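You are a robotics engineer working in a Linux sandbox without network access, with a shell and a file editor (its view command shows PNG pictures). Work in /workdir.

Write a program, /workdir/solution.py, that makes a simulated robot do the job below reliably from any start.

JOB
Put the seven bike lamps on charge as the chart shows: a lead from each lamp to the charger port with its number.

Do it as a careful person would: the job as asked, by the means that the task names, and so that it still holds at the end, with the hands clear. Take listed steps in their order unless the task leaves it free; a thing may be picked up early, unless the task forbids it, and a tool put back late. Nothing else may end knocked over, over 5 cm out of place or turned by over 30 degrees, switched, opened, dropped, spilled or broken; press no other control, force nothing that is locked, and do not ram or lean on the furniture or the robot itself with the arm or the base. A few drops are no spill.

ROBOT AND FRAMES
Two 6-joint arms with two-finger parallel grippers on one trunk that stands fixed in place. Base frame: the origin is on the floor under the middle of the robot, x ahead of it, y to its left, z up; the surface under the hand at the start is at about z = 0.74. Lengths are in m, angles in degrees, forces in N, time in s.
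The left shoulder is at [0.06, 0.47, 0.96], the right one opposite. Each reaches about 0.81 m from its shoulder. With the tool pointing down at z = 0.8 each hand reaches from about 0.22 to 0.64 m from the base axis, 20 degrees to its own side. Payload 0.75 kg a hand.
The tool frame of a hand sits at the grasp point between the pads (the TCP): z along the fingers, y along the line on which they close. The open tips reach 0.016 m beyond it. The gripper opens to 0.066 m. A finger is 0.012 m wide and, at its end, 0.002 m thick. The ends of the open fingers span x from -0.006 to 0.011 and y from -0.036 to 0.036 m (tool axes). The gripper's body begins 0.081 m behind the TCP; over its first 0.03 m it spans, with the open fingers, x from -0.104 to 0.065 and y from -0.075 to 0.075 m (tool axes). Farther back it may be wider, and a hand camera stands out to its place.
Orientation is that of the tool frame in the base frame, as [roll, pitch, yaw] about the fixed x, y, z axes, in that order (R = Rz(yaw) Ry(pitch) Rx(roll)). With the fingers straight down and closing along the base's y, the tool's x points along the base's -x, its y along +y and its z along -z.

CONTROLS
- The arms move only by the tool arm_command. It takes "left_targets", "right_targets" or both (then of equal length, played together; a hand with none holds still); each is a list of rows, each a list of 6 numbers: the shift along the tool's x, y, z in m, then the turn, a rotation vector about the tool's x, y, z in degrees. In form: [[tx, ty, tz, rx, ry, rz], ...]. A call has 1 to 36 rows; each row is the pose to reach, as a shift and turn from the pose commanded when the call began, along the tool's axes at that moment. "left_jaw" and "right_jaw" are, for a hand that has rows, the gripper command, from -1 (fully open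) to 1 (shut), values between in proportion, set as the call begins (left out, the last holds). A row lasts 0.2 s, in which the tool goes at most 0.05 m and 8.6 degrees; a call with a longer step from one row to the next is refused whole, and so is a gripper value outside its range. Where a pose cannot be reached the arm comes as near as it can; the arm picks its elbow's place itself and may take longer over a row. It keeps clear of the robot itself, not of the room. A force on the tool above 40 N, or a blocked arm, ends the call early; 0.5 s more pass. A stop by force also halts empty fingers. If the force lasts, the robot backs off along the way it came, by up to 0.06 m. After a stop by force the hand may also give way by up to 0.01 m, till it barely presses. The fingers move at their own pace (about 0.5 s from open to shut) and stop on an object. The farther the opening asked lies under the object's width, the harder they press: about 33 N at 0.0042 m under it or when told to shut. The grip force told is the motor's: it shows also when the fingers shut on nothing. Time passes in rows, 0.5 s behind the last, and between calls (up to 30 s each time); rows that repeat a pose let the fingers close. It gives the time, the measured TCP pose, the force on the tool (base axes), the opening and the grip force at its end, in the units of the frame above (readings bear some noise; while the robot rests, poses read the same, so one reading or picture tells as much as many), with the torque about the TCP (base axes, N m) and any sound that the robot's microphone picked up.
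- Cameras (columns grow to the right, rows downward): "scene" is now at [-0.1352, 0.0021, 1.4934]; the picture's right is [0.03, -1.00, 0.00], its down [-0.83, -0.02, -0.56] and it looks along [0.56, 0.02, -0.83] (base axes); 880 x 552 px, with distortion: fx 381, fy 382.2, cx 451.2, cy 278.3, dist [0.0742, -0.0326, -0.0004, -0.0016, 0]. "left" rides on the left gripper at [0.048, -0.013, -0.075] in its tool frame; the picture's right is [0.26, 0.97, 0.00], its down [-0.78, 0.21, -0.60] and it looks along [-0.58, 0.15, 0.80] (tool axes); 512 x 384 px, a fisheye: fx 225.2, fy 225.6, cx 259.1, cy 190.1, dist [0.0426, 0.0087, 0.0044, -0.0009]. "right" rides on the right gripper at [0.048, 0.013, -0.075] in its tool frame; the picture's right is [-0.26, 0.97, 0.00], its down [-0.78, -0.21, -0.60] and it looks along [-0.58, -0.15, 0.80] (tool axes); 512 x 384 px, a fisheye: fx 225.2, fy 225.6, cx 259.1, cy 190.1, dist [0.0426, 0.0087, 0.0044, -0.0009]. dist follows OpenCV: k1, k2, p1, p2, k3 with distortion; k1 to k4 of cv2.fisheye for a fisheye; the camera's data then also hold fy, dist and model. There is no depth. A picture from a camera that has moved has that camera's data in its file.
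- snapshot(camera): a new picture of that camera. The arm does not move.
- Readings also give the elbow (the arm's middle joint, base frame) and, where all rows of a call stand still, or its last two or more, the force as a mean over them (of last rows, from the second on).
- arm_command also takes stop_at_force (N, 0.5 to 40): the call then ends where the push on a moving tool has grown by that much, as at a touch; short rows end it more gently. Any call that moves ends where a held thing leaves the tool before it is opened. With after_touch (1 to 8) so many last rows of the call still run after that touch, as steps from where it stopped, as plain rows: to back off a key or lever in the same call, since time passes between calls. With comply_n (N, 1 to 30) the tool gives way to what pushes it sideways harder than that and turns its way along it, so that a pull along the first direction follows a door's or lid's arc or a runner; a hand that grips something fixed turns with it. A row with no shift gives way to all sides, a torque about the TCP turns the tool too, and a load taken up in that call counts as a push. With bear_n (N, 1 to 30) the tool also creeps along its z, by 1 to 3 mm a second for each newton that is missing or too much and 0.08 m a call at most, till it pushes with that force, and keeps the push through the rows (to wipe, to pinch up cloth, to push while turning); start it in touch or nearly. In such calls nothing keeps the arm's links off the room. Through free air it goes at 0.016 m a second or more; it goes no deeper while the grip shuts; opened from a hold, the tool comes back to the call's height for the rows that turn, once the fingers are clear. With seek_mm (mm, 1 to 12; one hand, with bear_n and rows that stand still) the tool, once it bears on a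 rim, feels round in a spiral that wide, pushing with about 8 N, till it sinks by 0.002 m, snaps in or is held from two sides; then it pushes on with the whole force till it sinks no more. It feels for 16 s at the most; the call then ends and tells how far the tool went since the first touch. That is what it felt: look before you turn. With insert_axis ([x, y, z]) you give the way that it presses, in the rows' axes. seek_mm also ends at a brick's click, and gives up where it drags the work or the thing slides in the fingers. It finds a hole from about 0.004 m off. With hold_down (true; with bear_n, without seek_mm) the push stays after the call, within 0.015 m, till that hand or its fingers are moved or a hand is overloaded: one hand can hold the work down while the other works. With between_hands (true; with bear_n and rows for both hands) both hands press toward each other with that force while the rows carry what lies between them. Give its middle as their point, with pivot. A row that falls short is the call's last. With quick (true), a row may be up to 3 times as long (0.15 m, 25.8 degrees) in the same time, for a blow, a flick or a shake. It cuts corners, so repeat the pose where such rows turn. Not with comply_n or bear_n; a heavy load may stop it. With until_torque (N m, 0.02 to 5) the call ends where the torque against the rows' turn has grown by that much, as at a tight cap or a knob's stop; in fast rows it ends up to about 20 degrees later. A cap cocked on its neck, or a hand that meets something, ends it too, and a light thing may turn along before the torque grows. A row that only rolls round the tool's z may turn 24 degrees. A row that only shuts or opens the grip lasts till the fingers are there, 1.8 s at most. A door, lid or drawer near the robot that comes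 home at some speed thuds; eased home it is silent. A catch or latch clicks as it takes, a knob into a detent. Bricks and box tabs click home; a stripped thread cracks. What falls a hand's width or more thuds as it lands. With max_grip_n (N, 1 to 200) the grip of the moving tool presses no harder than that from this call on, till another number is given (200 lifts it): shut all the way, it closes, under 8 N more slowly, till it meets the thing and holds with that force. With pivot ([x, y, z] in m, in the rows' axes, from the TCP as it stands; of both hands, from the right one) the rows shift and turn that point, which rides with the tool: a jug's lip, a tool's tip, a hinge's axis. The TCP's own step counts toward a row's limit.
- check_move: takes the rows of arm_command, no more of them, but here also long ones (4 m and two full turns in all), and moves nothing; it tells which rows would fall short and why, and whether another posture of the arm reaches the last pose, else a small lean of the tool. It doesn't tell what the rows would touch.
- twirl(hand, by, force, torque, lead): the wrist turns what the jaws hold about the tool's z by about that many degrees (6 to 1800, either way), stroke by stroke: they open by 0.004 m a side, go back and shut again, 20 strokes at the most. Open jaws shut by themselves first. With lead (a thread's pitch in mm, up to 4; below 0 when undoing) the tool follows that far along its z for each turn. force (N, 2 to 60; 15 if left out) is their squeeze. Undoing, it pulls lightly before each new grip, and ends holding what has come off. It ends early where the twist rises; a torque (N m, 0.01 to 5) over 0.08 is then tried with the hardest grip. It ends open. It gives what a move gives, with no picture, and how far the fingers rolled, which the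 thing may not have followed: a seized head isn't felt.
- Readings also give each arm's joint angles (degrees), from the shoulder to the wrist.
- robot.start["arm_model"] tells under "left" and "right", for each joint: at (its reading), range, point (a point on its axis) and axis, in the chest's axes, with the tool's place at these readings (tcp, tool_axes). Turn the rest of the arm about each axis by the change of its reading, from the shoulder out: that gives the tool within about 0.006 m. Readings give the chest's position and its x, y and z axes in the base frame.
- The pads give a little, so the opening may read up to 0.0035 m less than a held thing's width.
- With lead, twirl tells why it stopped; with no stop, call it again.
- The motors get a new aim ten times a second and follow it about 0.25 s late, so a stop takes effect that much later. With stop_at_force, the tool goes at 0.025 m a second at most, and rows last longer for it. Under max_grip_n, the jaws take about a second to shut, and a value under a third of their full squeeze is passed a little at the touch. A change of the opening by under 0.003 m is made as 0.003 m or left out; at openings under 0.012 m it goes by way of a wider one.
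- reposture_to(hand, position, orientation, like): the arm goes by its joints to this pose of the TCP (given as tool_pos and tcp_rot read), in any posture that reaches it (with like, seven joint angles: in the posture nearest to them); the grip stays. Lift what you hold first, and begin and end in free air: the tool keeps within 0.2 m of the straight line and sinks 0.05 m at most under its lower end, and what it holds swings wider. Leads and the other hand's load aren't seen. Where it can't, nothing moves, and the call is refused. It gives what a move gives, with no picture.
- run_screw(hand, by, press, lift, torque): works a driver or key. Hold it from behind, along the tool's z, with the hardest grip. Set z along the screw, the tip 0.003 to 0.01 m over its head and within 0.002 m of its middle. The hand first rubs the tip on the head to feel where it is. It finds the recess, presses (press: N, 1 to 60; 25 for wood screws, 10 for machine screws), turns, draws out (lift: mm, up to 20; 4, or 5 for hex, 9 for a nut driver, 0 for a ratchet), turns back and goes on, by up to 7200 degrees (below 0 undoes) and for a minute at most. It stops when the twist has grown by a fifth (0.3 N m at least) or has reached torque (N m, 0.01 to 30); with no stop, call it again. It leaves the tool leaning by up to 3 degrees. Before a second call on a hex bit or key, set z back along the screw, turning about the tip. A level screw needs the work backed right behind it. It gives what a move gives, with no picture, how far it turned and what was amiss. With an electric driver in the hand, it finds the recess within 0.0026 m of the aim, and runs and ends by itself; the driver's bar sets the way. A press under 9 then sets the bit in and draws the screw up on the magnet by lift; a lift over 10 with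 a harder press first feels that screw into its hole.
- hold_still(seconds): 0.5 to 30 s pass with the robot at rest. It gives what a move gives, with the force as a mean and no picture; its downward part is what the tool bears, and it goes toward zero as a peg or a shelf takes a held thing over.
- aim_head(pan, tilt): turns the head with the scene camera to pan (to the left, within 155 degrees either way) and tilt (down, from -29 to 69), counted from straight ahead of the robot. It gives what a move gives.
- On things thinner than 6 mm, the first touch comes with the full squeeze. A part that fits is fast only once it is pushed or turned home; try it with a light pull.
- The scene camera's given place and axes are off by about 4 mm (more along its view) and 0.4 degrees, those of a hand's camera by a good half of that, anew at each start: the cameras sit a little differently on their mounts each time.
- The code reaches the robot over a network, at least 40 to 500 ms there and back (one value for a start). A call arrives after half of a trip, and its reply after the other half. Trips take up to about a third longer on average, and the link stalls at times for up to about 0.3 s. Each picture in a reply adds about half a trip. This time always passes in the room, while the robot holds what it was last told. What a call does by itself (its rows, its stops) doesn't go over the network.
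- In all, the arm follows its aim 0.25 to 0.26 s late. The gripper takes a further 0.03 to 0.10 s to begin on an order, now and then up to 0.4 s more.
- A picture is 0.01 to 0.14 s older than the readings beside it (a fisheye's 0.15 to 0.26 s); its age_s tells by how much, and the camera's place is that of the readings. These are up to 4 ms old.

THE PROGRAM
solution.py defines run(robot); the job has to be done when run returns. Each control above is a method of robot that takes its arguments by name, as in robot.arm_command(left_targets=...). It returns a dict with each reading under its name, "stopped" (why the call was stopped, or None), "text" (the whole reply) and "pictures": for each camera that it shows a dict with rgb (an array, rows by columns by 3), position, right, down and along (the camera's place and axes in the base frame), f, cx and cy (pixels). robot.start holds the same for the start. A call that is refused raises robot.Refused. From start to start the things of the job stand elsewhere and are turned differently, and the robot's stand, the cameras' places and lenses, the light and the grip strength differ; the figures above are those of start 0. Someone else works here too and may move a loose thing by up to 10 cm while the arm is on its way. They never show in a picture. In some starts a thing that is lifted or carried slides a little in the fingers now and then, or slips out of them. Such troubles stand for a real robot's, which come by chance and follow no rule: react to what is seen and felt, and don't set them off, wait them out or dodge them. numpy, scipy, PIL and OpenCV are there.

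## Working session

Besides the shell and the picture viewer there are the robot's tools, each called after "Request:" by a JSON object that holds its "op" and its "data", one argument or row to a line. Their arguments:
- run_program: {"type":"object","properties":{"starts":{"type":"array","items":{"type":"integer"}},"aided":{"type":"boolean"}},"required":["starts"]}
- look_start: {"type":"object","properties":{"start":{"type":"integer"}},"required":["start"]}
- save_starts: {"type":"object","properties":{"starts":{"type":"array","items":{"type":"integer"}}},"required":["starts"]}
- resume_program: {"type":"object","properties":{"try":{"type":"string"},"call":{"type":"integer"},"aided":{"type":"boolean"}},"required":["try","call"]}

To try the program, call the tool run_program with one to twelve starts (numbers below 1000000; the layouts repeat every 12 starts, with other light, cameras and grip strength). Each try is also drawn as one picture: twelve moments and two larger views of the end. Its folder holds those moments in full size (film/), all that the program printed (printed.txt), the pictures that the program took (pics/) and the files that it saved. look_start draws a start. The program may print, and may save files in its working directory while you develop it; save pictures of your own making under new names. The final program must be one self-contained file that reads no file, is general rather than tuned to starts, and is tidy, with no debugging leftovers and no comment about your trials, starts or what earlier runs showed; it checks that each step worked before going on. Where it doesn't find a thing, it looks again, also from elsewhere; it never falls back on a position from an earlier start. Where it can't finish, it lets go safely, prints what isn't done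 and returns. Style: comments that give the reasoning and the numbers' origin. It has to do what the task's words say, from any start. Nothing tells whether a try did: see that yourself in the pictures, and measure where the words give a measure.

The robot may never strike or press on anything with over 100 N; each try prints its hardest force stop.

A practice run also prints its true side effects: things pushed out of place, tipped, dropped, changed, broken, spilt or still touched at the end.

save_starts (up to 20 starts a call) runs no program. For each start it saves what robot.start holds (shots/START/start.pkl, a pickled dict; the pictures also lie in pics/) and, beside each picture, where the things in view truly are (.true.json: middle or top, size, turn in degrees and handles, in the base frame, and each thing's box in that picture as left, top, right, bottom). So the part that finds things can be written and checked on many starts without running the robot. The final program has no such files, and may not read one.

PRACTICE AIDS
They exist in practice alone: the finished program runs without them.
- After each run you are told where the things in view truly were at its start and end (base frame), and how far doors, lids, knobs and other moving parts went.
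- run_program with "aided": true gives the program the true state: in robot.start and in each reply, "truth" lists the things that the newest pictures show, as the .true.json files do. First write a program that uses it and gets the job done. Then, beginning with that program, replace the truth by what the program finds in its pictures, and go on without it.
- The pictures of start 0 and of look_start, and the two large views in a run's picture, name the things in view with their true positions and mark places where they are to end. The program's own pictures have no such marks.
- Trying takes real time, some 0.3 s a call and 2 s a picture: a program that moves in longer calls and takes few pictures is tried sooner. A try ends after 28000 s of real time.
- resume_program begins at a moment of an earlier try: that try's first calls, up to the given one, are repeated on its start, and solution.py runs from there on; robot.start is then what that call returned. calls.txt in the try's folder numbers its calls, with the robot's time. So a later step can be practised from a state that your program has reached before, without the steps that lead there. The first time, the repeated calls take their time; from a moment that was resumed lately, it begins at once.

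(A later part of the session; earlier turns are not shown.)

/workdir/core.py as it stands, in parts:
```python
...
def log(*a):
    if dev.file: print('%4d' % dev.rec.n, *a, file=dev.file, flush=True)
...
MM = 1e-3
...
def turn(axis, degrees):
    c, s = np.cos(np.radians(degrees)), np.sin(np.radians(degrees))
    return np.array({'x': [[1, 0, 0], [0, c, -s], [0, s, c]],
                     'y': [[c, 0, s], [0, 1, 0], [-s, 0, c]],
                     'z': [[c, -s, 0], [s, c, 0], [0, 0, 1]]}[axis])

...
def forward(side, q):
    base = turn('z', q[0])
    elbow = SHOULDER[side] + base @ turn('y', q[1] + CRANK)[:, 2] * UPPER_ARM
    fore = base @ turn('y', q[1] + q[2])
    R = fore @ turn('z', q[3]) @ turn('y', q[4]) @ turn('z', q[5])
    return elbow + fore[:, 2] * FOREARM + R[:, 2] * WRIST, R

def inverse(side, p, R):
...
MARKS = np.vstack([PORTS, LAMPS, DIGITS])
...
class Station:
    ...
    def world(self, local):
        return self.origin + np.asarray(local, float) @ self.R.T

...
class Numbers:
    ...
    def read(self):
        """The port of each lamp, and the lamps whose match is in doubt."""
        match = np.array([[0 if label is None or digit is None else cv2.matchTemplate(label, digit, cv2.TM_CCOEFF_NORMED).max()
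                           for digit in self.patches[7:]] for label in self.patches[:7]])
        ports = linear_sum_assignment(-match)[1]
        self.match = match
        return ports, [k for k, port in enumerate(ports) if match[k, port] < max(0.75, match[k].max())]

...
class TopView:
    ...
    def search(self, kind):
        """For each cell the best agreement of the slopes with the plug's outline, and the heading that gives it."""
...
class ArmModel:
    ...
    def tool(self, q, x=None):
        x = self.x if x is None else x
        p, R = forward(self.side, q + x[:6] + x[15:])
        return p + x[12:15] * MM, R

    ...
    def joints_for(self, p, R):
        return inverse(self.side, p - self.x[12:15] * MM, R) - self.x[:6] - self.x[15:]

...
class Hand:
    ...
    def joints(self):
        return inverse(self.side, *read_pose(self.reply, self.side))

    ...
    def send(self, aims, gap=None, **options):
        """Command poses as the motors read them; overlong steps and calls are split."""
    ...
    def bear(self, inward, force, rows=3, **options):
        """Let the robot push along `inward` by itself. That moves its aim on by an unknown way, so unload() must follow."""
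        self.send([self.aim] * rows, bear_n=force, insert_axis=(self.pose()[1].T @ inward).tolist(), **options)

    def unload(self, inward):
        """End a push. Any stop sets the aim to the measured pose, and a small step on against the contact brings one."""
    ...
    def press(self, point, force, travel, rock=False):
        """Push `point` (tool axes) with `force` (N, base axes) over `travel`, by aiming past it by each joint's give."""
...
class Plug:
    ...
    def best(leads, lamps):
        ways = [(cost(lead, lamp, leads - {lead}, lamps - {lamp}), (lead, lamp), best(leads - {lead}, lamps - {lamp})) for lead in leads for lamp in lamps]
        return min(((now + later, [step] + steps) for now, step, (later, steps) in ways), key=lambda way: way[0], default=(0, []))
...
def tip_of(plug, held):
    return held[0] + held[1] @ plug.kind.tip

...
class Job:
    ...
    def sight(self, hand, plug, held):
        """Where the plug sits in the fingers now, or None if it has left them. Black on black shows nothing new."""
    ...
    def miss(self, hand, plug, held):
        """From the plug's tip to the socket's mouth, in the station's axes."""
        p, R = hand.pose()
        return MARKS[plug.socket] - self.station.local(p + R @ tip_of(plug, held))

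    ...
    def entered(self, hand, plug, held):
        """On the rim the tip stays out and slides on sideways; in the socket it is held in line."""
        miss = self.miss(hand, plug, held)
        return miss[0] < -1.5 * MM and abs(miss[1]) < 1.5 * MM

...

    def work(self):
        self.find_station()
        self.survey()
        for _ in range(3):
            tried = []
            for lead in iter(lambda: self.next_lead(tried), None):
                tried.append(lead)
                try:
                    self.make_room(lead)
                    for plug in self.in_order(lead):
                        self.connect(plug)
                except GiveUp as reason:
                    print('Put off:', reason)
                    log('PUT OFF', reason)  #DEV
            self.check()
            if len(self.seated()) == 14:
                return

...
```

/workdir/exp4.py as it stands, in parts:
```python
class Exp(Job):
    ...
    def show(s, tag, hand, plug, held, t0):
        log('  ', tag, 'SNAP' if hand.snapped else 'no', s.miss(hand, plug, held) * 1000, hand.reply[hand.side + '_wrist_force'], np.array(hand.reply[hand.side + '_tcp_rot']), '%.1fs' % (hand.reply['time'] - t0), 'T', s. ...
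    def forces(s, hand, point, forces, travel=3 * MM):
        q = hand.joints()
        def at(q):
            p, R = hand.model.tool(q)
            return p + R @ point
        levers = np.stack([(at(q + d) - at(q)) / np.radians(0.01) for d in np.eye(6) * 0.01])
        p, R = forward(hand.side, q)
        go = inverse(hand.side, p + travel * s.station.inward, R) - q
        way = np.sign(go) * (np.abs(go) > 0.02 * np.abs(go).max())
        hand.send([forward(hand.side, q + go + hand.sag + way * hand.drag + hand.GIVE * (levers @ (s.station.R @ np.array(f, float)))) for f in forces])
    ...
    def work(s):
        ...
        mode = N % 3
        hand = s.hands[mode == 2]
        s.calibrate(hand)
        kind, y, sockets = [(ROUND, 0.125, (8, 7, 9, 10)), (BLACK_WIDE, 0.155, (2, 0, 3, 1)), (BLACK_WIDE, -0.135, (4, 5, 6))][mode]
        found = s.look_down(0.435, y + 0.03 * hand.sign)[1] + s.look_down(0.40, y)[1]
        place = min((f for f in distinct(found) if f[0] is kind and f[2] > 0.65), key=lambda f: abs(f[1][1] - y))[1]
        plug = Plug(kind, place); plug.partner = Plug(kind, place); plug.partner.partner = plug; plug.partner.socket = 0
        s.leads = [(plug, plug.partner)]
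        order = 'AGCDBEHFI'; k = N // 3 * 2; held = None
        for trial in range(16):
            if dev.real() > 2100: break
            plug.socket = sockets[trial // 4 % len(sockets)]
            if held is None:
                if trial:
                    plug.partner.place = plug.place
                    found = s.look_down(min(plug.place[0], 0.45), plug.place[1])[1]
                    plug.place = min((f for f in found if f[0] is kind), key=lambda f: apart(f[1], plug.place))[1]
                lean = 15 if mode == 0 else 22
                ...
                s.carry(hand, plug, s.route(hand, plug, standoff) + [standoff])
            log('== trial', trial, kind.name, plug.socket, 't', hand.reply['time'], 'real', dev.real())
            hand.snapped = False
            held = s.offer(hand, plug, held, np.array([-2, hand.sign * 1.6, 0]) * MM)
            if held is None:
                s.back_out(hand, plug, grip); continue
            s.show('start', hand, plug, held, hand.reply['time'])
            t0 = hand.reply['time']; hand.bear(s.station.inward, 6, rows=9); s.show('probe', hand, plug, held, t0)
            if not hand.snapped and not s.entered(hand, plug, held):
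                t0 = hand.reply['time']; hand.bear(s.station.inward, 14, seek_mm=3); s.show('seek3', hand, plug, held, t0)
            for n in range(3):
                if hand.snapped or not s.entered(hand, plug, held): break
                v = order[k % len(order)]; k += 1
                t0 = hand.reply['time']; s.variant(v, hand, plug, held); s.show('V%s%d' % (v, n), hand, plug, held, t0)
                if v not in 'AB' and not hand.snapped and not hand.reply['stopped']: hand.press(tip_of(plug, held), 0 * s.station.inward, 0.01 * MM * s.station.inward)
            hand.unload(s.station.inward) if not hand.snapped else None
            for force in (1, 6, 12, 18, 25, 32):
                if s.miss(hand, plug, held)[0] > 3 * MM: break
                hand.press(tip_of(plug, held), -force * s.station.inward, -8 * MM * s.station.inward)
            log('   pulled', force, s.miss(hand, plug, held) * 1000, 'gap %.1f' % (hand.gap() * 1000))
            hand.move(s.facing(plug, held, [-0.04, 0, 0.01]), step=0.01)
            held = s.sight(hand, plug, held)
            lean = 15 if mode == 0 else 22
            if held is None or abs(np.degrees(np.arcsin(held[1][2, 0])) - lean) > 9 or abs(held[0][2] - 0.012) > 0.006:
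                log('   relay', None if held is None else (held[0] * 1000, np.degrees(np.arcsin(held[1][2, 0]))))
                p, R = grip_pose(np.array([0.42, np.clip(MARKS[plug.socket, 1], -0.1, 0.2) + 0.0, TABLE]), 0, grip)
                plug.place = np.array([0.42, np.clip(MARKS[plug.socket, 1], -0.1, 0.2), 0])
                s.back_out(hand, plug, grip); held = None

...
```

```bash
cd /workdir
python - <<'E'
s=open('exp4.py').read()
a=s.index("    def forces("); b=s.index("    def work(")
s=s[:a]+'''    def drive(s, hand, plug, held, F, v):
        inward, tip = s.station.inward, tip_of(plug, held)
        now = -s.miss(hand, plug, held); home = plug.kind.tongue + 1 * MM
        d0 = min(now[0], home)
        if v in 'AC':
            steps = [(F * k / 3, d0, 0, 0) for k in (1, 2, 3)]
            for k in range(1, 15):
                a = 2 * np.pi * k / 7; r = 2.0 * (v == 'C')
                steps.append((F, d0 + (home - d0) * min(k / 7, 1), r * np.sin(a), 0.75 * r * np.cos(a)))
            steps += [(F, home, 0, 0)] * 2
        else:
            steps = []
            for k, (dp, dy) in enumerate([(0, 0), (2, 0), (-2, 1.5), (0, -1.5)]):
                if v == 'B': dp = dy = 0
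                d = min(d0 + 3 * MM * (k + 1), home)
                steps += [(F, d, dp, dy)] * 3 + [(0, d - 2 * MM, dp, dy)] * 2
            steps = steps[:-2]
        q = hand.joints()
        def at(q):
            p, R = hand.model.tool(q)
            return p + R @ tip
        levers = np.stack([(at(q + d) - at(q)) / np.radians(0.01) for d in np.eye(6) * 0.01])
        p, R = forward(hand.side, q)
        go = inverse(hand.side, p + 3 * MM * inward, R) - q
        way = np.sign(go) * (np.abs(go) > 0.02 * np.abs(go).max())
        aims = []
        for f, d, dp, dy in steps:
            R = s.station.R @ turn('y', dp) @ turn('z', dy) @ held[1].T
            p = s.station.world(MARKS[plug.socket] + [d, now[1], now[2]]) - R @ tip
            aims.append(forward(hand.side, hand.model.joints_for(p, R) + hand.sag + way * hand.drag * (f > 0) + hand.GIVE * (levers @ (f * inward))))
        hand.send(aims)
'''+s[b:]
a=s.index("            if not hand.snapped and not s.entered(hand, plug, held):\n                t0"); b=s.index("            for force in (1, 6")
s=s[:a]+'''            v = order[k % len(order)]; k += 1
            hand.unload(s.station.inward); sought = False
            for F in (12, 16, 20, 24, 28):
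                if hand.snapped: break
                t0 = hand.reply['time']; s.drive(hand, plug, held, F, v); s.show('V%s%d' % (v, F), hand, plug, held, t0)
                if not hand.reply['stopped']: hand.press(tip_of(plug, held), 0 * s.station.inward, 0.01 * MM * s.station.inward)
                if not hand.snapped and s.miss(hand, plug, held)[0] > -2 * MM:
                    if sought: break
                    sought = True
                    t0 = hand.reply['time']; hand.bear(s.station.inward, 14, seek_mm=3); s.show('seek3', hand, plug, held, t0)
                    hand.unload(s.station.inward)
                    if not hand.snapped: held = s.sight(hand, plug, held) or held
'''+s[b:]
s=s.replace("order = 'AGCDBEHFI'; k = N // 3 * 2","order = 'ABCD'; k = N // 3").replace("(1, 6, 12, 18, 25, 32)","(8, 16, 24, 32)").replace("> 2100","> 1800").replace("range(16)","range(20)")
open('exp5.py','w').write(s)
E
cat core.py exp5.py > solution.py; python -c "import solution"; sed -n '/def work/,$p' exp5.py | sed -n 20,50p
```

```text
                lean = 15 if mode == 0 else 22
                grip = Grip(8 * MM - 0.025 * np.tan(np.radians(max(19 - lean, 0))), kind.width + 12 * MM, lean, False)
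                if s.hover(hand, plug, grip) is None: continue
                held = s.take(hand, plug, grip)
                if held is None: continue
                standoff = s.facing(plug, held, [-0.045, 0, 0.014])
                s.carry(hand, plug, s.route(hand, plug, standoff) + [standoff])
            log('== trial', trial, kind.name, plug.socket, 't', hand.reply['time'], 'real', dev.real())
            hand.snapped = False
            held = s.offer(hand, plug, held, np.array([-2, hand.sign * 1.6, 0]) * MM)
            if held is None:
                s.back_out(hand, plug, grip); continue
            s.show('start', hand, plug, held, hand.reply['time'])
            t0 = hand.reply['time']; hand.bear(s.station.inward, 6, rows=9); s.show('probe', hand, plug, held, t0)
            v = order[k % len(order)]; k += 1
            hand.unload(s.station.inward); sought = False
            for F in (12, 16, 20, 24, 28):
                if hand.snapped: break
                t0 = hand.reply['time']; s.drive(hand, plug, held, F, v); s.show('V%s%d' % (v, F), hand, plug, held, t0)
                if not hand.reply['stopped']: hand.press(tip_of(plug, held), 0 * s.station.inward, 0.01 * MM * s.station.inward)
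                if not hand.snapped and s.miss(hand, plug, held)[0] > -2 * MM:
                    if sought: break
                    sought = True
                    t0 = hand.reply['time']; hand.bear(s.station.inward, 14, seek_mm=3); s.show('seek3', hand, plug, held, t0)
                    hand.unload(s.station.inward)
                    if not hand.snapped: held = s.sight(hand, plug, held) or held
            for force in (8, 16, 24, 32):
                if s.miss(hand, plug, held)[0] > 3 * MM: break
                hand.press(tip_of(plug, held), -force * s.station.inward, -8 * MM * s.station.inward)
            log('   pulled', force, s.miss(hand, plug, held) * 1000, 'gap %.1f' % (hand.gap() * 1000))
            hand.move(s.facing(plug, held, [-0.04, 0, 0.01]), step=0.01)
```

Request:
{"op": "run_program", "data": {
  "starts": [48,50,51,52,54,55,56,60,61,62,64,65],
  "aided": true
}}

```text
start 48: the program ran to its end; ended at 303 s after 224 calls; force stops 0; side effects: none; picture: runs/017_start48/film.png
truly, at the start (base frame, m): black charging lead middle [0.313, 0.258, 0.743]; wide flat plug middle [0.4, 0.34, 0.745], turned -54.0 degrees; round plug middle [0.423, 0.305, 0.746], turned -57.0 degrees; black charging lead middle [0.298, 0.153, 0.744]; wide flat plug middle [0.422, 0.128, 0.745], turned -103.0 degrees; round plug middle [0.392, 0.097, 0.746], turned -106.0 degrees; black charging lead middle [0.294, 0.06, 0.742]; wide flat plug middle [0.41, 0.033, 0.745], turned -113.0 degrees; round plug middle [0.394, -0.005, 0.746], turned -113.0 degrees; black charging lead middle [0.377, -0.213, 0.742]; wide flat plug middle [0.476, -0.162, 0.745], turned -59.0 degrees; round plug middle [0.498, -0.198, 0.746], turned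 -59.0 degrees; white charging lead middle [0.307, 0.195, 0.743]; wide flat plug middle [0.417, 0.219, 0.745], turned -88.0 degrees; small flat plug middle [0.43, 0.183, 0.744], turned -93.0 degrees; white charging lead middle [0.289, -0.092, 0.742]
truly, at the end (base frame, m): black charging lead middle [0.313, 0.258, 0.743]; wide flat plug middle [0.4, 0.34, 0.745], turned -54.0 degrees; round plug middle [0.423, 0.305, 0.746], turned -57.0 degrees; black charging lead middle [0.317, 0.183, 0.747]; wide flat plug middle [0.42, 0.157, 0.746], turned -133.0 degrees; round plug middle [0.425, 0.118, 0.747], turned -109.0 degrees; black charging lead middle [0.294, 0.06, 0.742]; wide flat plug middle [0.41, 0.033, 0.745], turned -113.0 degrees; round plug middle [0.394, -0.005, 0.746], turned -113.0 degrees; black charging lead middle [0.377, -0.213, 0.742]; wide flat plug middle [0.476, -0.162, 0.745], turned -59.0 degrees; round plug middle [0.498, -0.198, 0.746], turned -59.0 degrees; white charging lead middle [0.307, 0.195, 0.743]; wide flat plug middle [0.417, 0.219, 0.745], turned -88.0 degrees; small flat plug middle [0.43, 0.183, 0.744], turned -93.0 degrees; white charging lead middle [0.289, -0.092, 0.742]
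real 1980

start 50: the program ran to its end; ended at 291 s after 189 calls; force stops 0; side effects: none; picture: runs/017_start50/film.png
truly, at the start (base frame, m): black charging lead middle [0.346, 0.333, 0.742]; wide flat plug middle [0.454, 0.383, 0.745], turned -75.0 degrees; round plug middle [0.465, 0.342, 0.746], turned -75.0 degrees; black charging lead middle [0.333, 0.116, 0.742]; wide flat plug middle [0.451, 0.128, 0.745], turned -94.0 degrees; round plug middle [0.448, 0.087, 0.746], turned -94.0 degrees; black charging lead middle [0.329, -0.007, 0.742]; wide flat plug middle [0.436, 0.046, 0.745], turned -74.0 degrees; round plug middle [0.447, 0.005, 0.746], turned -74.0 degrees; black charging lead middle [0.353, -0.225, 0.743]; wide flat plug middle [0.446, -0.151, 0.745], turned -61.0 degrees; round plug middle [0.467, -0.187, 0.746], turned -61.0 degrees; white charging lead middle [0.317, 0.247, 0.742]; wide flat plug middle [0.435, 0.239, 0.745], turned -104.0 degrees; small flat plug middle [0.424, 0.198, 0.744], turned -104.0 degrees; white charging lead middle [0.353, -0.089, 0.742]
truly, at the end (base frame, m): black charging lead middle [0.346, 0.333, 0.742]; wide flat plug middle [0.454, 0.383, 0.745], turned -75.0 degrees; round plug middle [0.465, 0.342, 0.746], turned -75.0 degrees; black charging lead middle [0.333, 0.116, 0.742]; wide flat plug middle [0.451, 0.128, 0.745], turned -94.0 degrees; round plug middle [0.448, 0.087, 0.746], turned -94.0 degrees; black charging lead middle [0.329, -0.007, 0.742]; wide flat plug middle [0.436, 0.046, 0.745], turned -74.0 degrees; round plug middle [0.447, 0.005, 0.746], turned -74.0 degrees; black charging lead middle [0.331, -0.189, 0.743]; wide flat plug middle [0.399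, -0.143, 0.745], turned -100.0 degrees; round plug middle [0.479, -0.195, 0.746], turned -93.0 degrees; white charging lead middle [0.317, 0.247, 0.742]; wide flat plug middle [0.435, 0.239, 0.745], turned -104.0 degrees; small flat plug middle [0.424, 0.198, 0.744], turned -104.0 degrees; white charging lead middle [0.353, -0.089, 0.742]
real 1860

start 51: the program ran to its end; ended at 318 s after 210 calls; force stops 0; side effects: lamp lead1 b is still touched; picture: runs/017_start51/film.png
truly, at the start (base frame, m): black charging lead middle [0.377, 0.302, 0.742]; wide flat plug middle [0.493, 0.325, 0.745], turned -89.0 degrees; round plug middle [0.495, 0.283, 0.746], turned -89.0 degrees; black charging lead middle [0.281, 0.108, 0.742]; wide flat plug middle [0.391, 0.152, 0.745], turned -78.0 degrees; round plug middle [0.4, 0.111, 0.746], turned -78.0 degrees; black charging lead middle [0.333, 0.013, 0.742]; wide flat plug middle [0.448, 0.044, 0.745], turned -85.0 degrees; round plug middle [0.452, 0.002, 0.746], turned -85.0 degrees; black charging lead middle [0.308, -0.205, 0.742]; wide flat plug middle [0.406, -0.137, 0.745], turned -65.0 degrees; round plug middle [0.423, -0.175, 0.746], turned -65.0 degrees; white charging lead middle [0.272, 0.184, 0.742]; wide flat plug middle [0.374, 0.245, 0.745], turned -69.0 degrees; small flat plug middle [0.388, 0.205, 0.744], turned -69.0 degrees; white charging lead middle [0.335, -0.083, 0.742]
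truly, at the end (base frame, m): black charging lead middle [0.377, 0.302, 0.742]; wide flat plug middle [0.493, 0.325, 0.745], turned -89.0 degrees; round plug middle [0.495, 0.283, 0.746], turned -89.0 degrees; black charging lead middle [0.348, 0.299, 0.764]; wide flat plug middle [0.383, 0.159, 0.746], turned -157.0 degrees; round plug middle [0.456, 0.368, 0.809], turned -90.0 degrees; black charging lead middle [0.333, 0.013, 0.742]; wide flat plug middle [0.448, 0.044, 0.745], turned -85.0 degrees; round plug middle [0.452, 0.002, 0.746], turned -85.0 degrees; black charging lead middle [0.308, -0.205, 0.742]; wide flat plug middle [0.406, -0.137, 0.745], turned -65.0 degrees; round plug middle [0.423, -0.175, 0.746], turned -65.0 degrees; white charging lead middle [0.272, 0.184, 0.742]; wide flat plug middle [0.375, 0.245, 0.745], turned -69.0 degrees; small flat plug middle [0.388, 0.205, 0.744], turned -69.0 degrees; white charging lead middle [0.335, -0.083, 0.742]
real 2041

start 52: the program ran to its end; ended at 281 s after 177 calls; force stops 0; side effects: lamp lead1 a is still touched; picture: runs/017_start52/film.png
truly, at the start (base frame, m): black charging lead middle [0.302, 0.287, 0.743]; wide flat plug middle [0.4, 0.354, 0.745], turned -66.0 degrees; round plug middle [0.417, 0.316, 0.746], turned -69.0 degrees; black charging lead middle [0.29, 0.187, 0.744]; wide flat plug middle [0.397, 0.135, 0.745], turned -124.0 degrees; round plug middle [0.373, 0.101, 0.746], turned -125.0 degrees; black charging lead middle [0.351, 0.035, 0.742]; wide flat plug middle [0.469, 0.056, 0.745], turned -90.0 degrees; round plug middle [0.469, 0.014, 0.746], turned -90.0 degrees; black charging lead middle [0.36, -0.164, 0.744]; wide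 flat plug middle [0.475, -0.129, 0.745], turned -81.0 degrees; round plug middle [0.478, -0.171, 0.746], turned -81.0 degrees; white charging lead middle [0.286, 0.236, 0.745]; wide flat plug middle [0.398, 0.264, 0.745], turned -86.0 degrees; small flat plug middle [0.405, 0.224, 0.744], turned -90.0 degrees; white charging lead middle [0.297, -0.104, 0.742]
truly, at the end (base frame, m): black charging lead middle [0.355, 0.214, 0.743]; wide flat plug middle [0.387, 0.328, 0.745], turned -22.0 degrees; round plug middle [0.418, 0.315, 0.746], turned -26.0 degrees; black charging lead middle [0.35, 0.08, 0.752]; wide flat plug middle [0.457, 0.011, 0.781], turned -90.0 degrees; round plug middle [0.416, 0.064, 0.746], turned -95.0 degrees; black charging lead middle [0.351, 0.035, 0.742]; wide flat plug middle [0.469, 0.056, 0.745], turned -90.0 degrees; round plug middle [0.469, 0.014, 0.746], turned -90.0 degrees; black charging lead middle [0.36, -0.164, 0.744]; wide flat plug middle [0.475, -0.129, 0.745], turned -81.0 degrees; round plug middle [0.478, -0.171, 0.746], turned -81.0 degrees; white charging lead middle [0.351, 0.157, 0.745]; wide flat plug middle [0.43, 0.251, 0.745], turned -45.0 degrees; small flat plug middle [0.439, 0.224, 0.744], turned -40.0 degrees; white charging lead middle [0.297, -0.104, 0.742]
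real 1955

start 54: the program ran to its end; ended at 351 s after 212 calls; force stops 0; side effects: lamp lead1 b is still touched; picture: runs/017_start54/film.png
truly, at the start (base frame, m): black charging lead middle [0.266, 0.343, 0.742]; wide flat plug middle [0.385, 0.35, 0.745], turned -97.0 degrees; round plug middle [0.38, 0.308, 0.746], turned -97.0 degrees; black charging lead middle [0.321, 0.159, 0.742]; wide flat plug middle [0.447, 0.163, 0.745], turned -87.0 degrees; round plug middle [0.426, 0.131, 0.746], turned -95.0 degrees; black charging lead middle [0.34, 0.08, 0.742]; wide flat plug middle [0.457, 0.056, 0.745], turned -108.0 degrees; round plug middle [0.442, 0.018, 0.746], turned -113.0 degrees; black charging lead middle [0.361, -0.157, 0.743]; wide flat plug middle [0.479, -0.162, 0.745], turned -99.0 degrees; round plug middle [0.472, -0.203, 0.746], turned -103.0 degrees; white charging lead middle [0.365, 0.287, 0.742]; wide flat plug middle [0.486, 0.301, 0.745], turned -115.0 degrees; small flat plug middle [0.467, 0.264, 0.744], turned -115.0 degrees; white charging lead middle [0.319, -0.108, 0.743]
truly, at the end (base frame, m): black charging lead middle [0.267, 0.344, 0.742]; wide flat plug middle [0.384, 0.351, 0.745], turned -98.0 degrees; round plug middle [0.383, 0.31, 0.746], turned -98.0 degrees; black charging lead middle [0.351, 0.335, 0.768]; wide flat plug middle [0.413, 0.21, 0.745], turned -148.0 degrees; round plug middle [0.454, 0.372, 0.807], turned -89.0 degrees; black charging lead middle [0.34, 0.08, 0.742]; wide flat plug middle [0.457, 0.056, 0.745], turned -108.0 degrees; round plug middle [0.442, 0.018, 0.746], turned -113.0 degrees; black charging lead middle [0.361, -0.157, 0.743]; wide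 flat plug middle [0.479, -0.162, 0.745], turned -99.0 degrees; round plug middle [0.472, -0.203, 0.746], turned -103.0 degrees; white charging lead middle [0.36, 0.281, 0.742]; wide flat plug middle [0.485, 0.298, 0.745], turned -108.0 degrees; small flat plug middle [0.462, 0.263, 0.744], turned -107.0 degrees; white charging lead middle [0.319, -0.108, 0.743]
real 1995

start 55: the program ran to its end; ended at 315 s after 186 calls; force stops 1, the hardest at 41 N; side effects: none; picture: runs/017_start55/film.png
truly, at the start (base frame, m): black charging lead middle [0.282, 0.292, 0.742]; wide flat plug middle [0.379, 0.362, 0.745], turned -64.0 degrees; round plug middle [0.397, 0.324, 0.746], turned -64.0 degrees; black charging lead middle [0.29, 0.06, 0.742]; wide flat plug middle [0.382, 0.136, 0.745], turned -61.0 degrees; round plug middle [0.403, 0.099, 0.746], turned -61.0 degrees; black charging lead middle [0.363, 0.119, 0.744]; wide flat plug middle [0.48, 0.135, 0.745], turned -96.0 degrees; round plug middle [0.475, 0.093, 0.746], turned -96.0 degrees; black charging lead middle [0.287, -0.104, 0.744]; wide flat plug middle [0.395, -0.152, 0.746], turned -129.0 degrees; round plug middle [0.372, -0.19, 0.746], turned -123.0 degrees; white charging lead middle [0.363, 0.285, 0.744]; wide flat plug middle [0.483, 0.266, 0.745], turned -121.0 degrees; small flat plug middle [0.461, 0.23, 0.744], turned -121.0 degrees; white charging lead middle [0.354, -0.102, 0.743]
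truly, at the end (base frame, m): black charging lead middle [0.282, 0.292, 0.742]; wide flat plug middle [0.379, 0.362, 0.745], turned -64.0 degrees; round plug middle [0.397, 0.324, 0.746], turned -64.0 degrees; black charging lead middle [0.376, 0.029, 0.747]; wide flat plug middle [0.506, 0.01, 0.767], turned -90.0 degrees; round plug middle [0.425, 0.123, 0.746], turned -29.0 degrees; black charging lead middle [0.346, 0.082, 0.744]; wide flat plug middle [0.449, 0.15, 0.745], turned -77.0 degrees; round plug middle [0.464, 0.077, 0.746], turned -81.0 degrees; black charging lead middle [0.287, -0.104, 0.744]; wide flat plug middle [0.395, -0.152, 0.746], turned -129.0 degrees; round plug middle [0.372, -0.19, 0.746], turned -123.0 degrees; white charging lead middle [0.363, 0.285, 0.744]; wide flat plug middle [0.483, 0.266, 0.745], turned -121.0 degrees; small flat plug middle [0.461, 0.23, 0.744], turned -121.0 degrees; white charging lead middle [0.354, -0.102, 0.743]
real 1816

start 56: the program ran to its end; ended at 333 s after 191 calls; force stops 0; side effects: lamp lead3 a is still touched; picture: runs/017_start56/film.png
truly, at the start (base frame, m): black charging lead middle [0.387, 0.312, 0.742]; wide flat plug middle [0.501, 0.347, 0.745], turned -83.0 degrees; round plug middle [0.506, 0.305, 0.746], turned -83.0 degrees; black charging lead middle [0.293, 0.185, 0.743]; wide flat plug middle [0.405, 0.145, 0.745], turned -118.0 degrees; round plug middle [0.384, 0.108, 0.746], turned -120.0 degrees; black charging lead middle [0.318, 0.069, 0.742]; wide flat plug middle [0.434, 0.042, 0.745], turned -113.0 degrees; round plug middle [0.418, 0.004, 0.746], turned -113.0 degrees; black charging lead middle [0.339, -0.133, 0.742];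 wide flat plug middle [0.456, -0.138, 0.745], turned -101.0 degrees; round plug middle [0.45, -0.179, 0.746], turned -103.0 degrees; white charging lead middle [0.348, 0.204, 0.743]; wide flat plug middle [0.451, 0.245, 0.745], turned -87.0 degrees; small flat plug middle [0.474, 0.205, 0.744], turned -80.0 degrees; white charging lead middle [0.327, -0.068, 0.743]
truly, at the end (base frame, m): black charging lead middle [0.387, 0.312, 0.742]; wide flat plug middle [0.501, 0.347, 0.745], turned -83.0 degrees; round plug middle [0.506, 0.305, 0.746], turned -83.0 degrees; black charging lead middle [0.293, 0.185, 0.743]; wide flat plug middle [0.405, 0.145, 0.745], turned -118.0 degrees; round plug middle [0.384, 0.108, 0.746], turned -120.0 degrees; black charging lead middle [0.318, 0.069, 0.742]; wide flat plug middle [0.434, 0.042, 0.745], turned -113.0 degrees; round plug middle [0.418, 0.004, 0.746], turned -113.0 degrees; black charging lead middle [0.342, -0.106, 0.752]; wide flat plug middle [0.458, -0.086, 0.781], turned -89.0 degrees; round plug middle [0.449, -0.176, 0.746], turned -120.0 degrees; white charging lead middle [0.348, 0.204, 0.743]; wide flat plug middle [0.451, 0.245, 0.745], turned -87.0 degrees; small flat plug middle [0.474, 0.205, 0.744], turned -80.0 degrees; white charging lead middle [0.327, -0.067, 0.742]
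real 1945

start 60: the program ran to its end; ended at 267 s after 207 calls; force stops 2, the hardest at 51 N; side effects: lamp lead1 b is still touched; picture: runs/017_start60/film.png
truly, at the start (base frame, m): black charging lead middle [0.313, 0.258, 0.743]; wide flat plug middle [0.4, 0.34, 0.745], turned -54.0 degrees; round plug middle [0.423, 0.305, 0.746], turned -57.0 degrees; black charging lead middle [0.298, 0.153, 0.744]; wide flat plug middle [0.422, 0.128, 0.745], turned -103.0 degrees; round plug middle [0.392, 0.097, 0.746], turned -106.0 degrees; black charging lead middle [0.294, 0.06, 0.742]; wide flat plug middle [0.41, 0.033, 0.745], turned -113.0 degrees; round plug middle [0.394, -0.005, 0.746], turned -113.0 degrees; black charging lead middle [0.377, -0.213, 0.742]; wide flat plug middle [0.476, -0.162, 0.745], turned -59.0 degrees; round plug middle [0.498, -0.198, 0.746], turned -59.0 degrees; white charging lead middle [0.307, 0.195, 0.743]; wide flat plug middle [0.417, 0.219, 0.745], turned -88.0 degrees; small flat plug middle [0.43, 0.183, 0.744], turned -93.0 degrees; white charging lead middle [0.289, -0.092, 0.742]
truly, at the end (base frame, m): black charging lead middle [0.313, 0.258, 0.743]; wide flat plug middle [0.394, 0.346, 0.745], turned -47.0 degrees; round plug middle [0.423, 0.305, 0.746], turned -57.0 degrees; black charging lead middle [0.356, 0.265, 0.761]; wide flat plug middle [0.414, 0.157, 0.746], turned -160.0 degrees; round plug middle [0.455, 0.25, 0.801], turned -90.0 degrees; black charging lead middle [0.294, 0.06, 0.742]; wide flat plug middle [0.41, 0.033, 0.745], turned -113.0 degrees; round plug middle [0.394, -0.005, 0.746], turned -113.0 degrees; black charging lead middle [0.377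, -0.213, 0.742]; wide flat plug middle [0.476, -0.162, 0.745], turned -59.0 degrees; round plug middle [0.498, -0.198, 0.746], turned -59.0 degrees; white charging lead middle [0.307, 0.195, 0.743]; wide flat plug middle [0.417, 0.219, 0.745], turned -88.0 degrees; small flat plug middle [0.43, 0.183, 0.744], turned -93.0 degrees; white charging lead middle [0.289, -0.092, 0.742]
real 1822

start 61: the program ran to its end; ended at 338 s after 233 calls; force stops 0; side effects: lamp lead1 a is still touched; picture: runs/017_start61/film.png
truly, at the start (base frame, m): black charging lead middle [0.311, 0.365, 0.743]; wide flat plug middle [0.446, 0.357, 0.745], turned -96.0 degrees; round plug middle [0.399, 0.323, 0.746], turned -90.0 degrees; black charging lead middle [0.344, 0.08, 0.742]; wide flat plug middle [0.43, 0.162, 0.745], turned -57.0 degrees; round plug middle [0.453, 0.127, 0.746], turned -57.0 degrees; black charging lead middle [0.293, -0.023, 0.743]; wide flat plug middle [0.403, 0.04, 0.745], turned -66.0 degrees; round plug middle [0.398, 0.003, 0.746], turned -62.0 degrees; black charging lead middle [0.343, -0.2, 0.742]; wide flat plug middle [0.437, -0.132, 0.745], turned -58.0 degrees; round plug middle [0.46, -0.168, 0.746], turned -58.0 degrees; white charging lead middle [0.358, 0.284, 0.742]; wide flat plug middle [0.474, 0.262, 0.745], turned -108.0 degrees; small flat plug middle [0.459, 0.224, 0.744], turned -114.0 degrees; white charging lead middle [0.328, -0.073, 0.742]
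truly, at the end (base frame, m): black charging lead middle [0.311, 0.365, 0.743]; wide flat plug middle [0.446, 0.357, 0.745], turned -96.0 degrees; round plug middle [0.399, 0.323, 0.746], turned -90.0 degrees; black charging lead middle [0.346, 0.033, 0.75]; wide flat plug middle [0.457, 0.01, 0.778], turned -90.0 degrees; round plug middle [0.447, 0.093, 0.746], turned -58.0 degrees; black charging lead middle [0.293, -0.024, 0.743]; wide flat plug middle [0.403, 0.038, 0.745], turned -61.0 degrees; round plug middle [0.398, 0.003, 0.746], turned -62.0 degrees; black charging lead middle [0.343, -0.2, 0.742]; wide flat plug middle [0.437, -0.132, 0.745], turned -58.0 degrees; round plug middle [0.46, -0.168, 0.746], turned -58.0 degrees; white charging lead middle [0.358, 0.284, 0.742]; wide flat plug middle [0.474, 0.262, 0.745], turned -108.0 degrees; small flat plug middle [0.459, 0.224, 0.744], turned -114.0 degrees; white charging lead middle [0.328, -0.073, 0.742]
real 1909

start 62: the program ran to its end; ended at 328 s after 226 calls; force stops 0; side effects: lamp lead4 a is still touched; picture: runs/017_start62/film.png
truly, at the start (base frame, m): black charging lead middle [0.346, 0.333, 0.742]; wide flat plug middle [0.454, 0.383, 0.745], turned -75.0 degrees; round plug middle [0.464, 0.343, 0.746], turned -75.0 degrees; black charging lead middle [0.333, 0.117, 0.742]; wide flat plug middle [0.451, 0.129, 0.745], turned -94.0 degrees; round plug middle [0.448, 0.087, 0.746], turned -94.0 degrees; black charging lead middle [0.329, -0.007, 0.742]; wide flat plug middle [0.436, 0.046, 0.745], turned -74.0 degrees; round plug middle [0.447, 0.005, 0.746], turned -74.0 degrees; black charging lead middle [0.353, -0.225, 0.743]; wide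 flat plug middle [0.446, -0.151, 0.745], turned -61.0 degrees; round plug middle [0.467, -0.187, 0.746], turned -61.0 degrees; white charging lead middle [0.317, 0.247, 0.742]; wide flat plug middle [0.435, 0.239, 0.745], turned -104.0 degrees; small flat plug middle [0.424, 0.198, 0.744], turned -104.0 degrees; white charging lead middle [0.353, -0.089, 0.742]
truly, at the end (base frame, m): black charging lead middle [0.346, 0.333, 0.742]; wide flat plug middle [0.454, 0.383, 0.745], turned -75.0 degrees; round plug middle [0.464, 0.343, 0.746], turned -75.0 degrees; black charging lead middle [0.333, 0.117, 0.742]; wide flat plug middle [0.451, 0.129, 0.745], turned -94.0 degrees; round plug middle [0.448, 0.087, 0.746], turned -94.0 degrees; black charging lead middle [0.352, -0.033, 0.751]; wide flat plug middle [0.456, -0.02, 0.783], turned -89.0 degrees; round plug middle [0.473, -0.009, 0.746], turned -75.0 degrees; black charging lead middle [0.354, -0.226, 0.743]; wide flat plug middle [0.443, -0.146, 0.745], turned -57.0 degrees; round plug middle [0.467, -0.187, 0.746], turned -61.0 degrees; white charging lead middle [0.317, 0.247, 0.742]; wide flat plug middle [0.435, 0.239, 0.745], turned -104.0 degrees; small flat plug middle [0.424, 0.198, 0.744], turned -104.0 degrees; white charging lead middle [0.354, -0.093, 0.742]
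real 1890

start 64: the program ran to its end; ended at 289 s after 166 calls; force stops 0; side effects: lamp lead1 a is still touched; picture: runs/017_start64/film.png
truly, at the start (base frame, m): black charging lead middle [0.302, 0.287, 0.743]; wide flat plug middle [0.4, 0.354, 0.745], turned -66.0 degrees; round plug middle [0.417, 0.316, 0.746], turned -69.0 degrees; black charging lead middle [0.29, 0.187, 0.744]; wide flat plug middle [0.397, 0.135, 0.745], turned -124.0 degrees; round plug middle [0.373, 0.101, 0.746], turned -125.0 degrees; black charging lead middle [0.351, 0.035, 0.742]; wide flat plug middle [0.469, 0.056, 0.745], turned -90.0 degrees; round plug middle [0.469, 0.014, 0.746], turned -90.0 degrees; black charging lead middle [0.36, -0.164, 0.744]; wide flat plug middle [0.475, -0.129, 0.745], turned -81.0 degrees; round plug middle [0.478, -0.171, 0.746], turned -81.0 degrees; white charging lead middle [0.286, 0.236, 0.745]; wide flat plug middle [0.398, 0.264, 0.745], turned -86.0 degrees; small flat plug middle [0.405, 0.224, 0.744], turned -90.0 degrees; white charging lead middle [0.297, -0.104, 0.742]
truly, at the end (base frame, m): black charging lead middle [0.357, 0.214, 0.743]; wide flat plug middle [0.388, 0.328, 0.745], turned -24.0 degrees; round plug middle [0.418, 0.315, 0.746], turned -24.0 degrees; black charging lead middle [0.349, 0.08, 0.751]; wide flat plug middle [0.455, 0.01, 0.78], turned -90.0 degrees; round plug middle [0.416, 0.063, 0.746], turned -90.0 degrees; black charging lead middle [0.351, 0.035, 0.742]; wide flat plug middle [0.469, 0.056, 0.745], turned -90.0 degrees; round plug middle [0.469, 0.014, 0.746], turned -90.0 degrees; black charging lead middle [0.36, -0.164, 0.744]; wide flat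 plug middle [0.475, -0.129, 0.745], turned -81.0 degrees; round plug middle [0.478, -0.171, 0.746], turned -81.0 degrees; white charging lead middle [0.354, 0.153, 0.745]; wide flat plug middle [0.43, 0.251, 0.745], turned -43.0 degrees; small flat plug middle [0.439, 0.222, 0.744], turned -35.0 degrees; white charging lead middle [0.297, -0.104, 0.742]
real 1907

start 65: the program ran to its end; ended at 301 s after 229 calls; force stops 0; side effects: lamp lead3 a is still touched; picture: runs/017_start65/film.png
truly, at the start (base frame, m): black charging lead middle [0.357, 0.381, 0.742]; wide flat plug middle [0.475, 0.394, 0.745], turned -94.0 degrees; round plug middle [0.472, 0.352, 0.746], turned -94.0 degrees; black charging lead middle [0.342, 0.078, 0.744]; wide flat plug middle [0.447, 0.146, 0.745], turned -67.0 degrees; round plug middle [0.451, 0.105, 0.746], turned -66.0 degrees; black charging lead middle [0.29, 0.008, 0.744]; wide flat plug middle [0.402, 0.048, 0.745], turned -83.0 degrees; round plug middle [0.41, 0.006, 0.746], turned -82.0 degrees; black charging lead middle [0.366, -0.165, 0.742]; wide flat plug middle [0.485, -0.157, 0.745], turned -96.0 degrees; round plug middle [0.481, -0.199, 0.746], turned -96.0 degrees; white charging lead middle [0.332, 0.187, 0.742]; wide flat plug middle [0.442, 0.233, 0.745], turned -77.0 degrees; small flat plug middle [0.45, 0.192, 0.744], turned -77.0 degrees; white charging lead middle [0.353, 0.01, 0.743]
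truly, at the end (base frame, m): black charging lead middle [0.357, 0.381, 0.742]; wide flat plug middle [0.475, 0.394, 0.745], turned -94.0 degrees; round plug middle [0.472, 0.352, 0.746], turned -94.0 degrees; black charging lead middle [0.342, 0.078, 0.744]; wide flat plug middle [0.447, 0.146, 0.745], turned -67.0 degrees; round plug middle [0.451, 0.105, 0.746], turned -66.0 degrees; black charging lead middle [0.29, 0.008, 0.744]; wide flat plug middle [0.402, 0.048, 0.745], turned -83.0 degrees; round plug middle [0.41, 0.006, 0.746], turned -82.0 degrees; black charging lead middle [0.359, -0.096, 0.75]; wide flat plug middle [0.458, -0.024, 0.779], turned -90.0 degrees; round plug middle [0.476, -0.192, 0.746], turned -121.0 degrees; white charging lead middle [0.332, 0.187, 0.742]; wide flat plug middle [0.442, 0.233, 0.745], turned -77.0 degrees; small flat plug middle [0.45, 0.192, 0.744], turned -77.0 degrees; white charging lead middle [0.353, 0.01, 0.743]
real 1838
```

```bash
cd /workdir && cat > /tmp/e5.py <<'E'
import glob,re,collections,sys
for d in sorted(glob.glob('runs/%s_*'%sys.argv[1]),key=lambda d:int(d.split('start')[-1])%3):
    n=int(d.split('start')[-1]); out=[]
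    for l in open(d+'/log.txt'):
        m=re.search(r'== trial \d+ (.*) (\d+) t',l)
        if m: out.append('|%s'%m[2]); first=True; continue
        m=re.search(r' (probe|seek3|V[A-I]\d+) (SNAP|no).* T \[ *(\d+)',l)
        if m:
            x=int(m[3])-498
            if m[1]=='probe': out.append('(%d)'%x)
            elif m[1]=='seek3': out.append('se'+('!' if m[2]=='SNAP' else str(x)))
            else:
                out.append((m[1][1] if first else '')+(m[1][2:]+'!' if m[2]=='SNAP' else str(x))); first=False
        if 'blocked' in l: out.append('blk')
        if 'limit at' in l: out.append('LIM')
        if 'Traceback' in l: out.append('ERR')
    print(n,n%3,' '.join(out))
E
python /tmp/e5.py 017
```

```text
60 0 |8 (4) A12! |8 (4) B12! |8 (4) C12! |8 (4) D12! |7 (4) A12! |7 (5) B12! |7 (4) C12! |7 (0) D3 3 3 LIM 2 LIM 2 |9 (4) A6 16! |9 (4) B12!
48 0 |8 (3) A6 16! |8 (3) B12! |8 (3) C12! |8 (3) D12! |7 (3) A5 16! |7 (3) B12! |7 (3) C12! |7 (3) D12! |9 (3) A12! |9 (0) B2 3 3 4 4
51 0 |8 (3) B4 4 4 4 4 |8 (3) C12! |8 (0) D12! |8 (3) A5 16! |7 (0) B-1 se0 0 |7 (3) C6 6 6 6 5 |7 (2) D5 5 6 6 6
54 0 |8 (0) C3 5 6 6 6 |8 (3) D7 7 7 7 28! |8 (3) A5 6 6 6 6 |8 (3) B5 5 5 5 5 |7 (2) C6 6 6 7 6 |7 (3) D6 7 7 24!
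61 1 |2 (0) A12! |2 (1) B12! |2 (1) C12! |2 (0) D12! |0 (1) A12! |0 (1) B7 16! |0 (1) C12! |0 (0) D6 16! |3 |3 (2) A4 16! |3 (2) B12! |3 (1) C12!
64 1 |2 (2) B12! |2 (2) C12! |2 (2) D12! |2 (2) A12! |0 (2) B12! |0 (2) C12! |0 (2) D12! |0 (2) A12! |3 (2) B12!
55 1 |2 (1) C12! |2 (2) D12! |2 (1) A12! |2 (1) B4 16! |0 (2) C12! |0 (2) D5 6 20! |0 (1) A12! |0 (2) B6 16! |3 (1) LIM C12!
52 1 |2 (1) B7 16! |2 (1) C12! |2 (1) D12! |2 (1) A12! |0 (1) B12! |0 (2) C12! |0 (2) D12! |0 (1) A12! |3 (1) B12!
50 2 |4 (2) A12! |4 (1) B4 16! |4 (0) C12! |4 (1) D12! |5 (1) A12! |5 (2) B4 5 20! |5 (0) C12! |5 (0) D12! |6 (0) A4 16!
56 2 |4 (2) C12! |4 (1) D6 16! |4 (1) A4 16! |4 (1) B7 8 8 blk 8 blk 8 |5 (2) C12! |5 (1) D12! |5 (1) A12! |5 (2) B4 16! |6 (1) C12!
62 2 |4 |4 (0) A12! |4 (0) B12! |4 (0) C12! |5 (2) D12! |5 (2) A12! |5 (0) B12! |5 (0) C12! |6 (0) D12! |6 (0) A12! |6 (0) B12! |6 (0) C12! |4 (0) D12!
65 2 |4 (0) B12! |4 (0) C12! |4 (2) D12! |4 (2) A12! |5 (2) B12! |5 (2) C12! |5 (2) D12! |5 (2) A12! |6 (2) B12! |6 (2) C12! |6 (2) D12! |6 (2) A12! |4 (2) B12!
```

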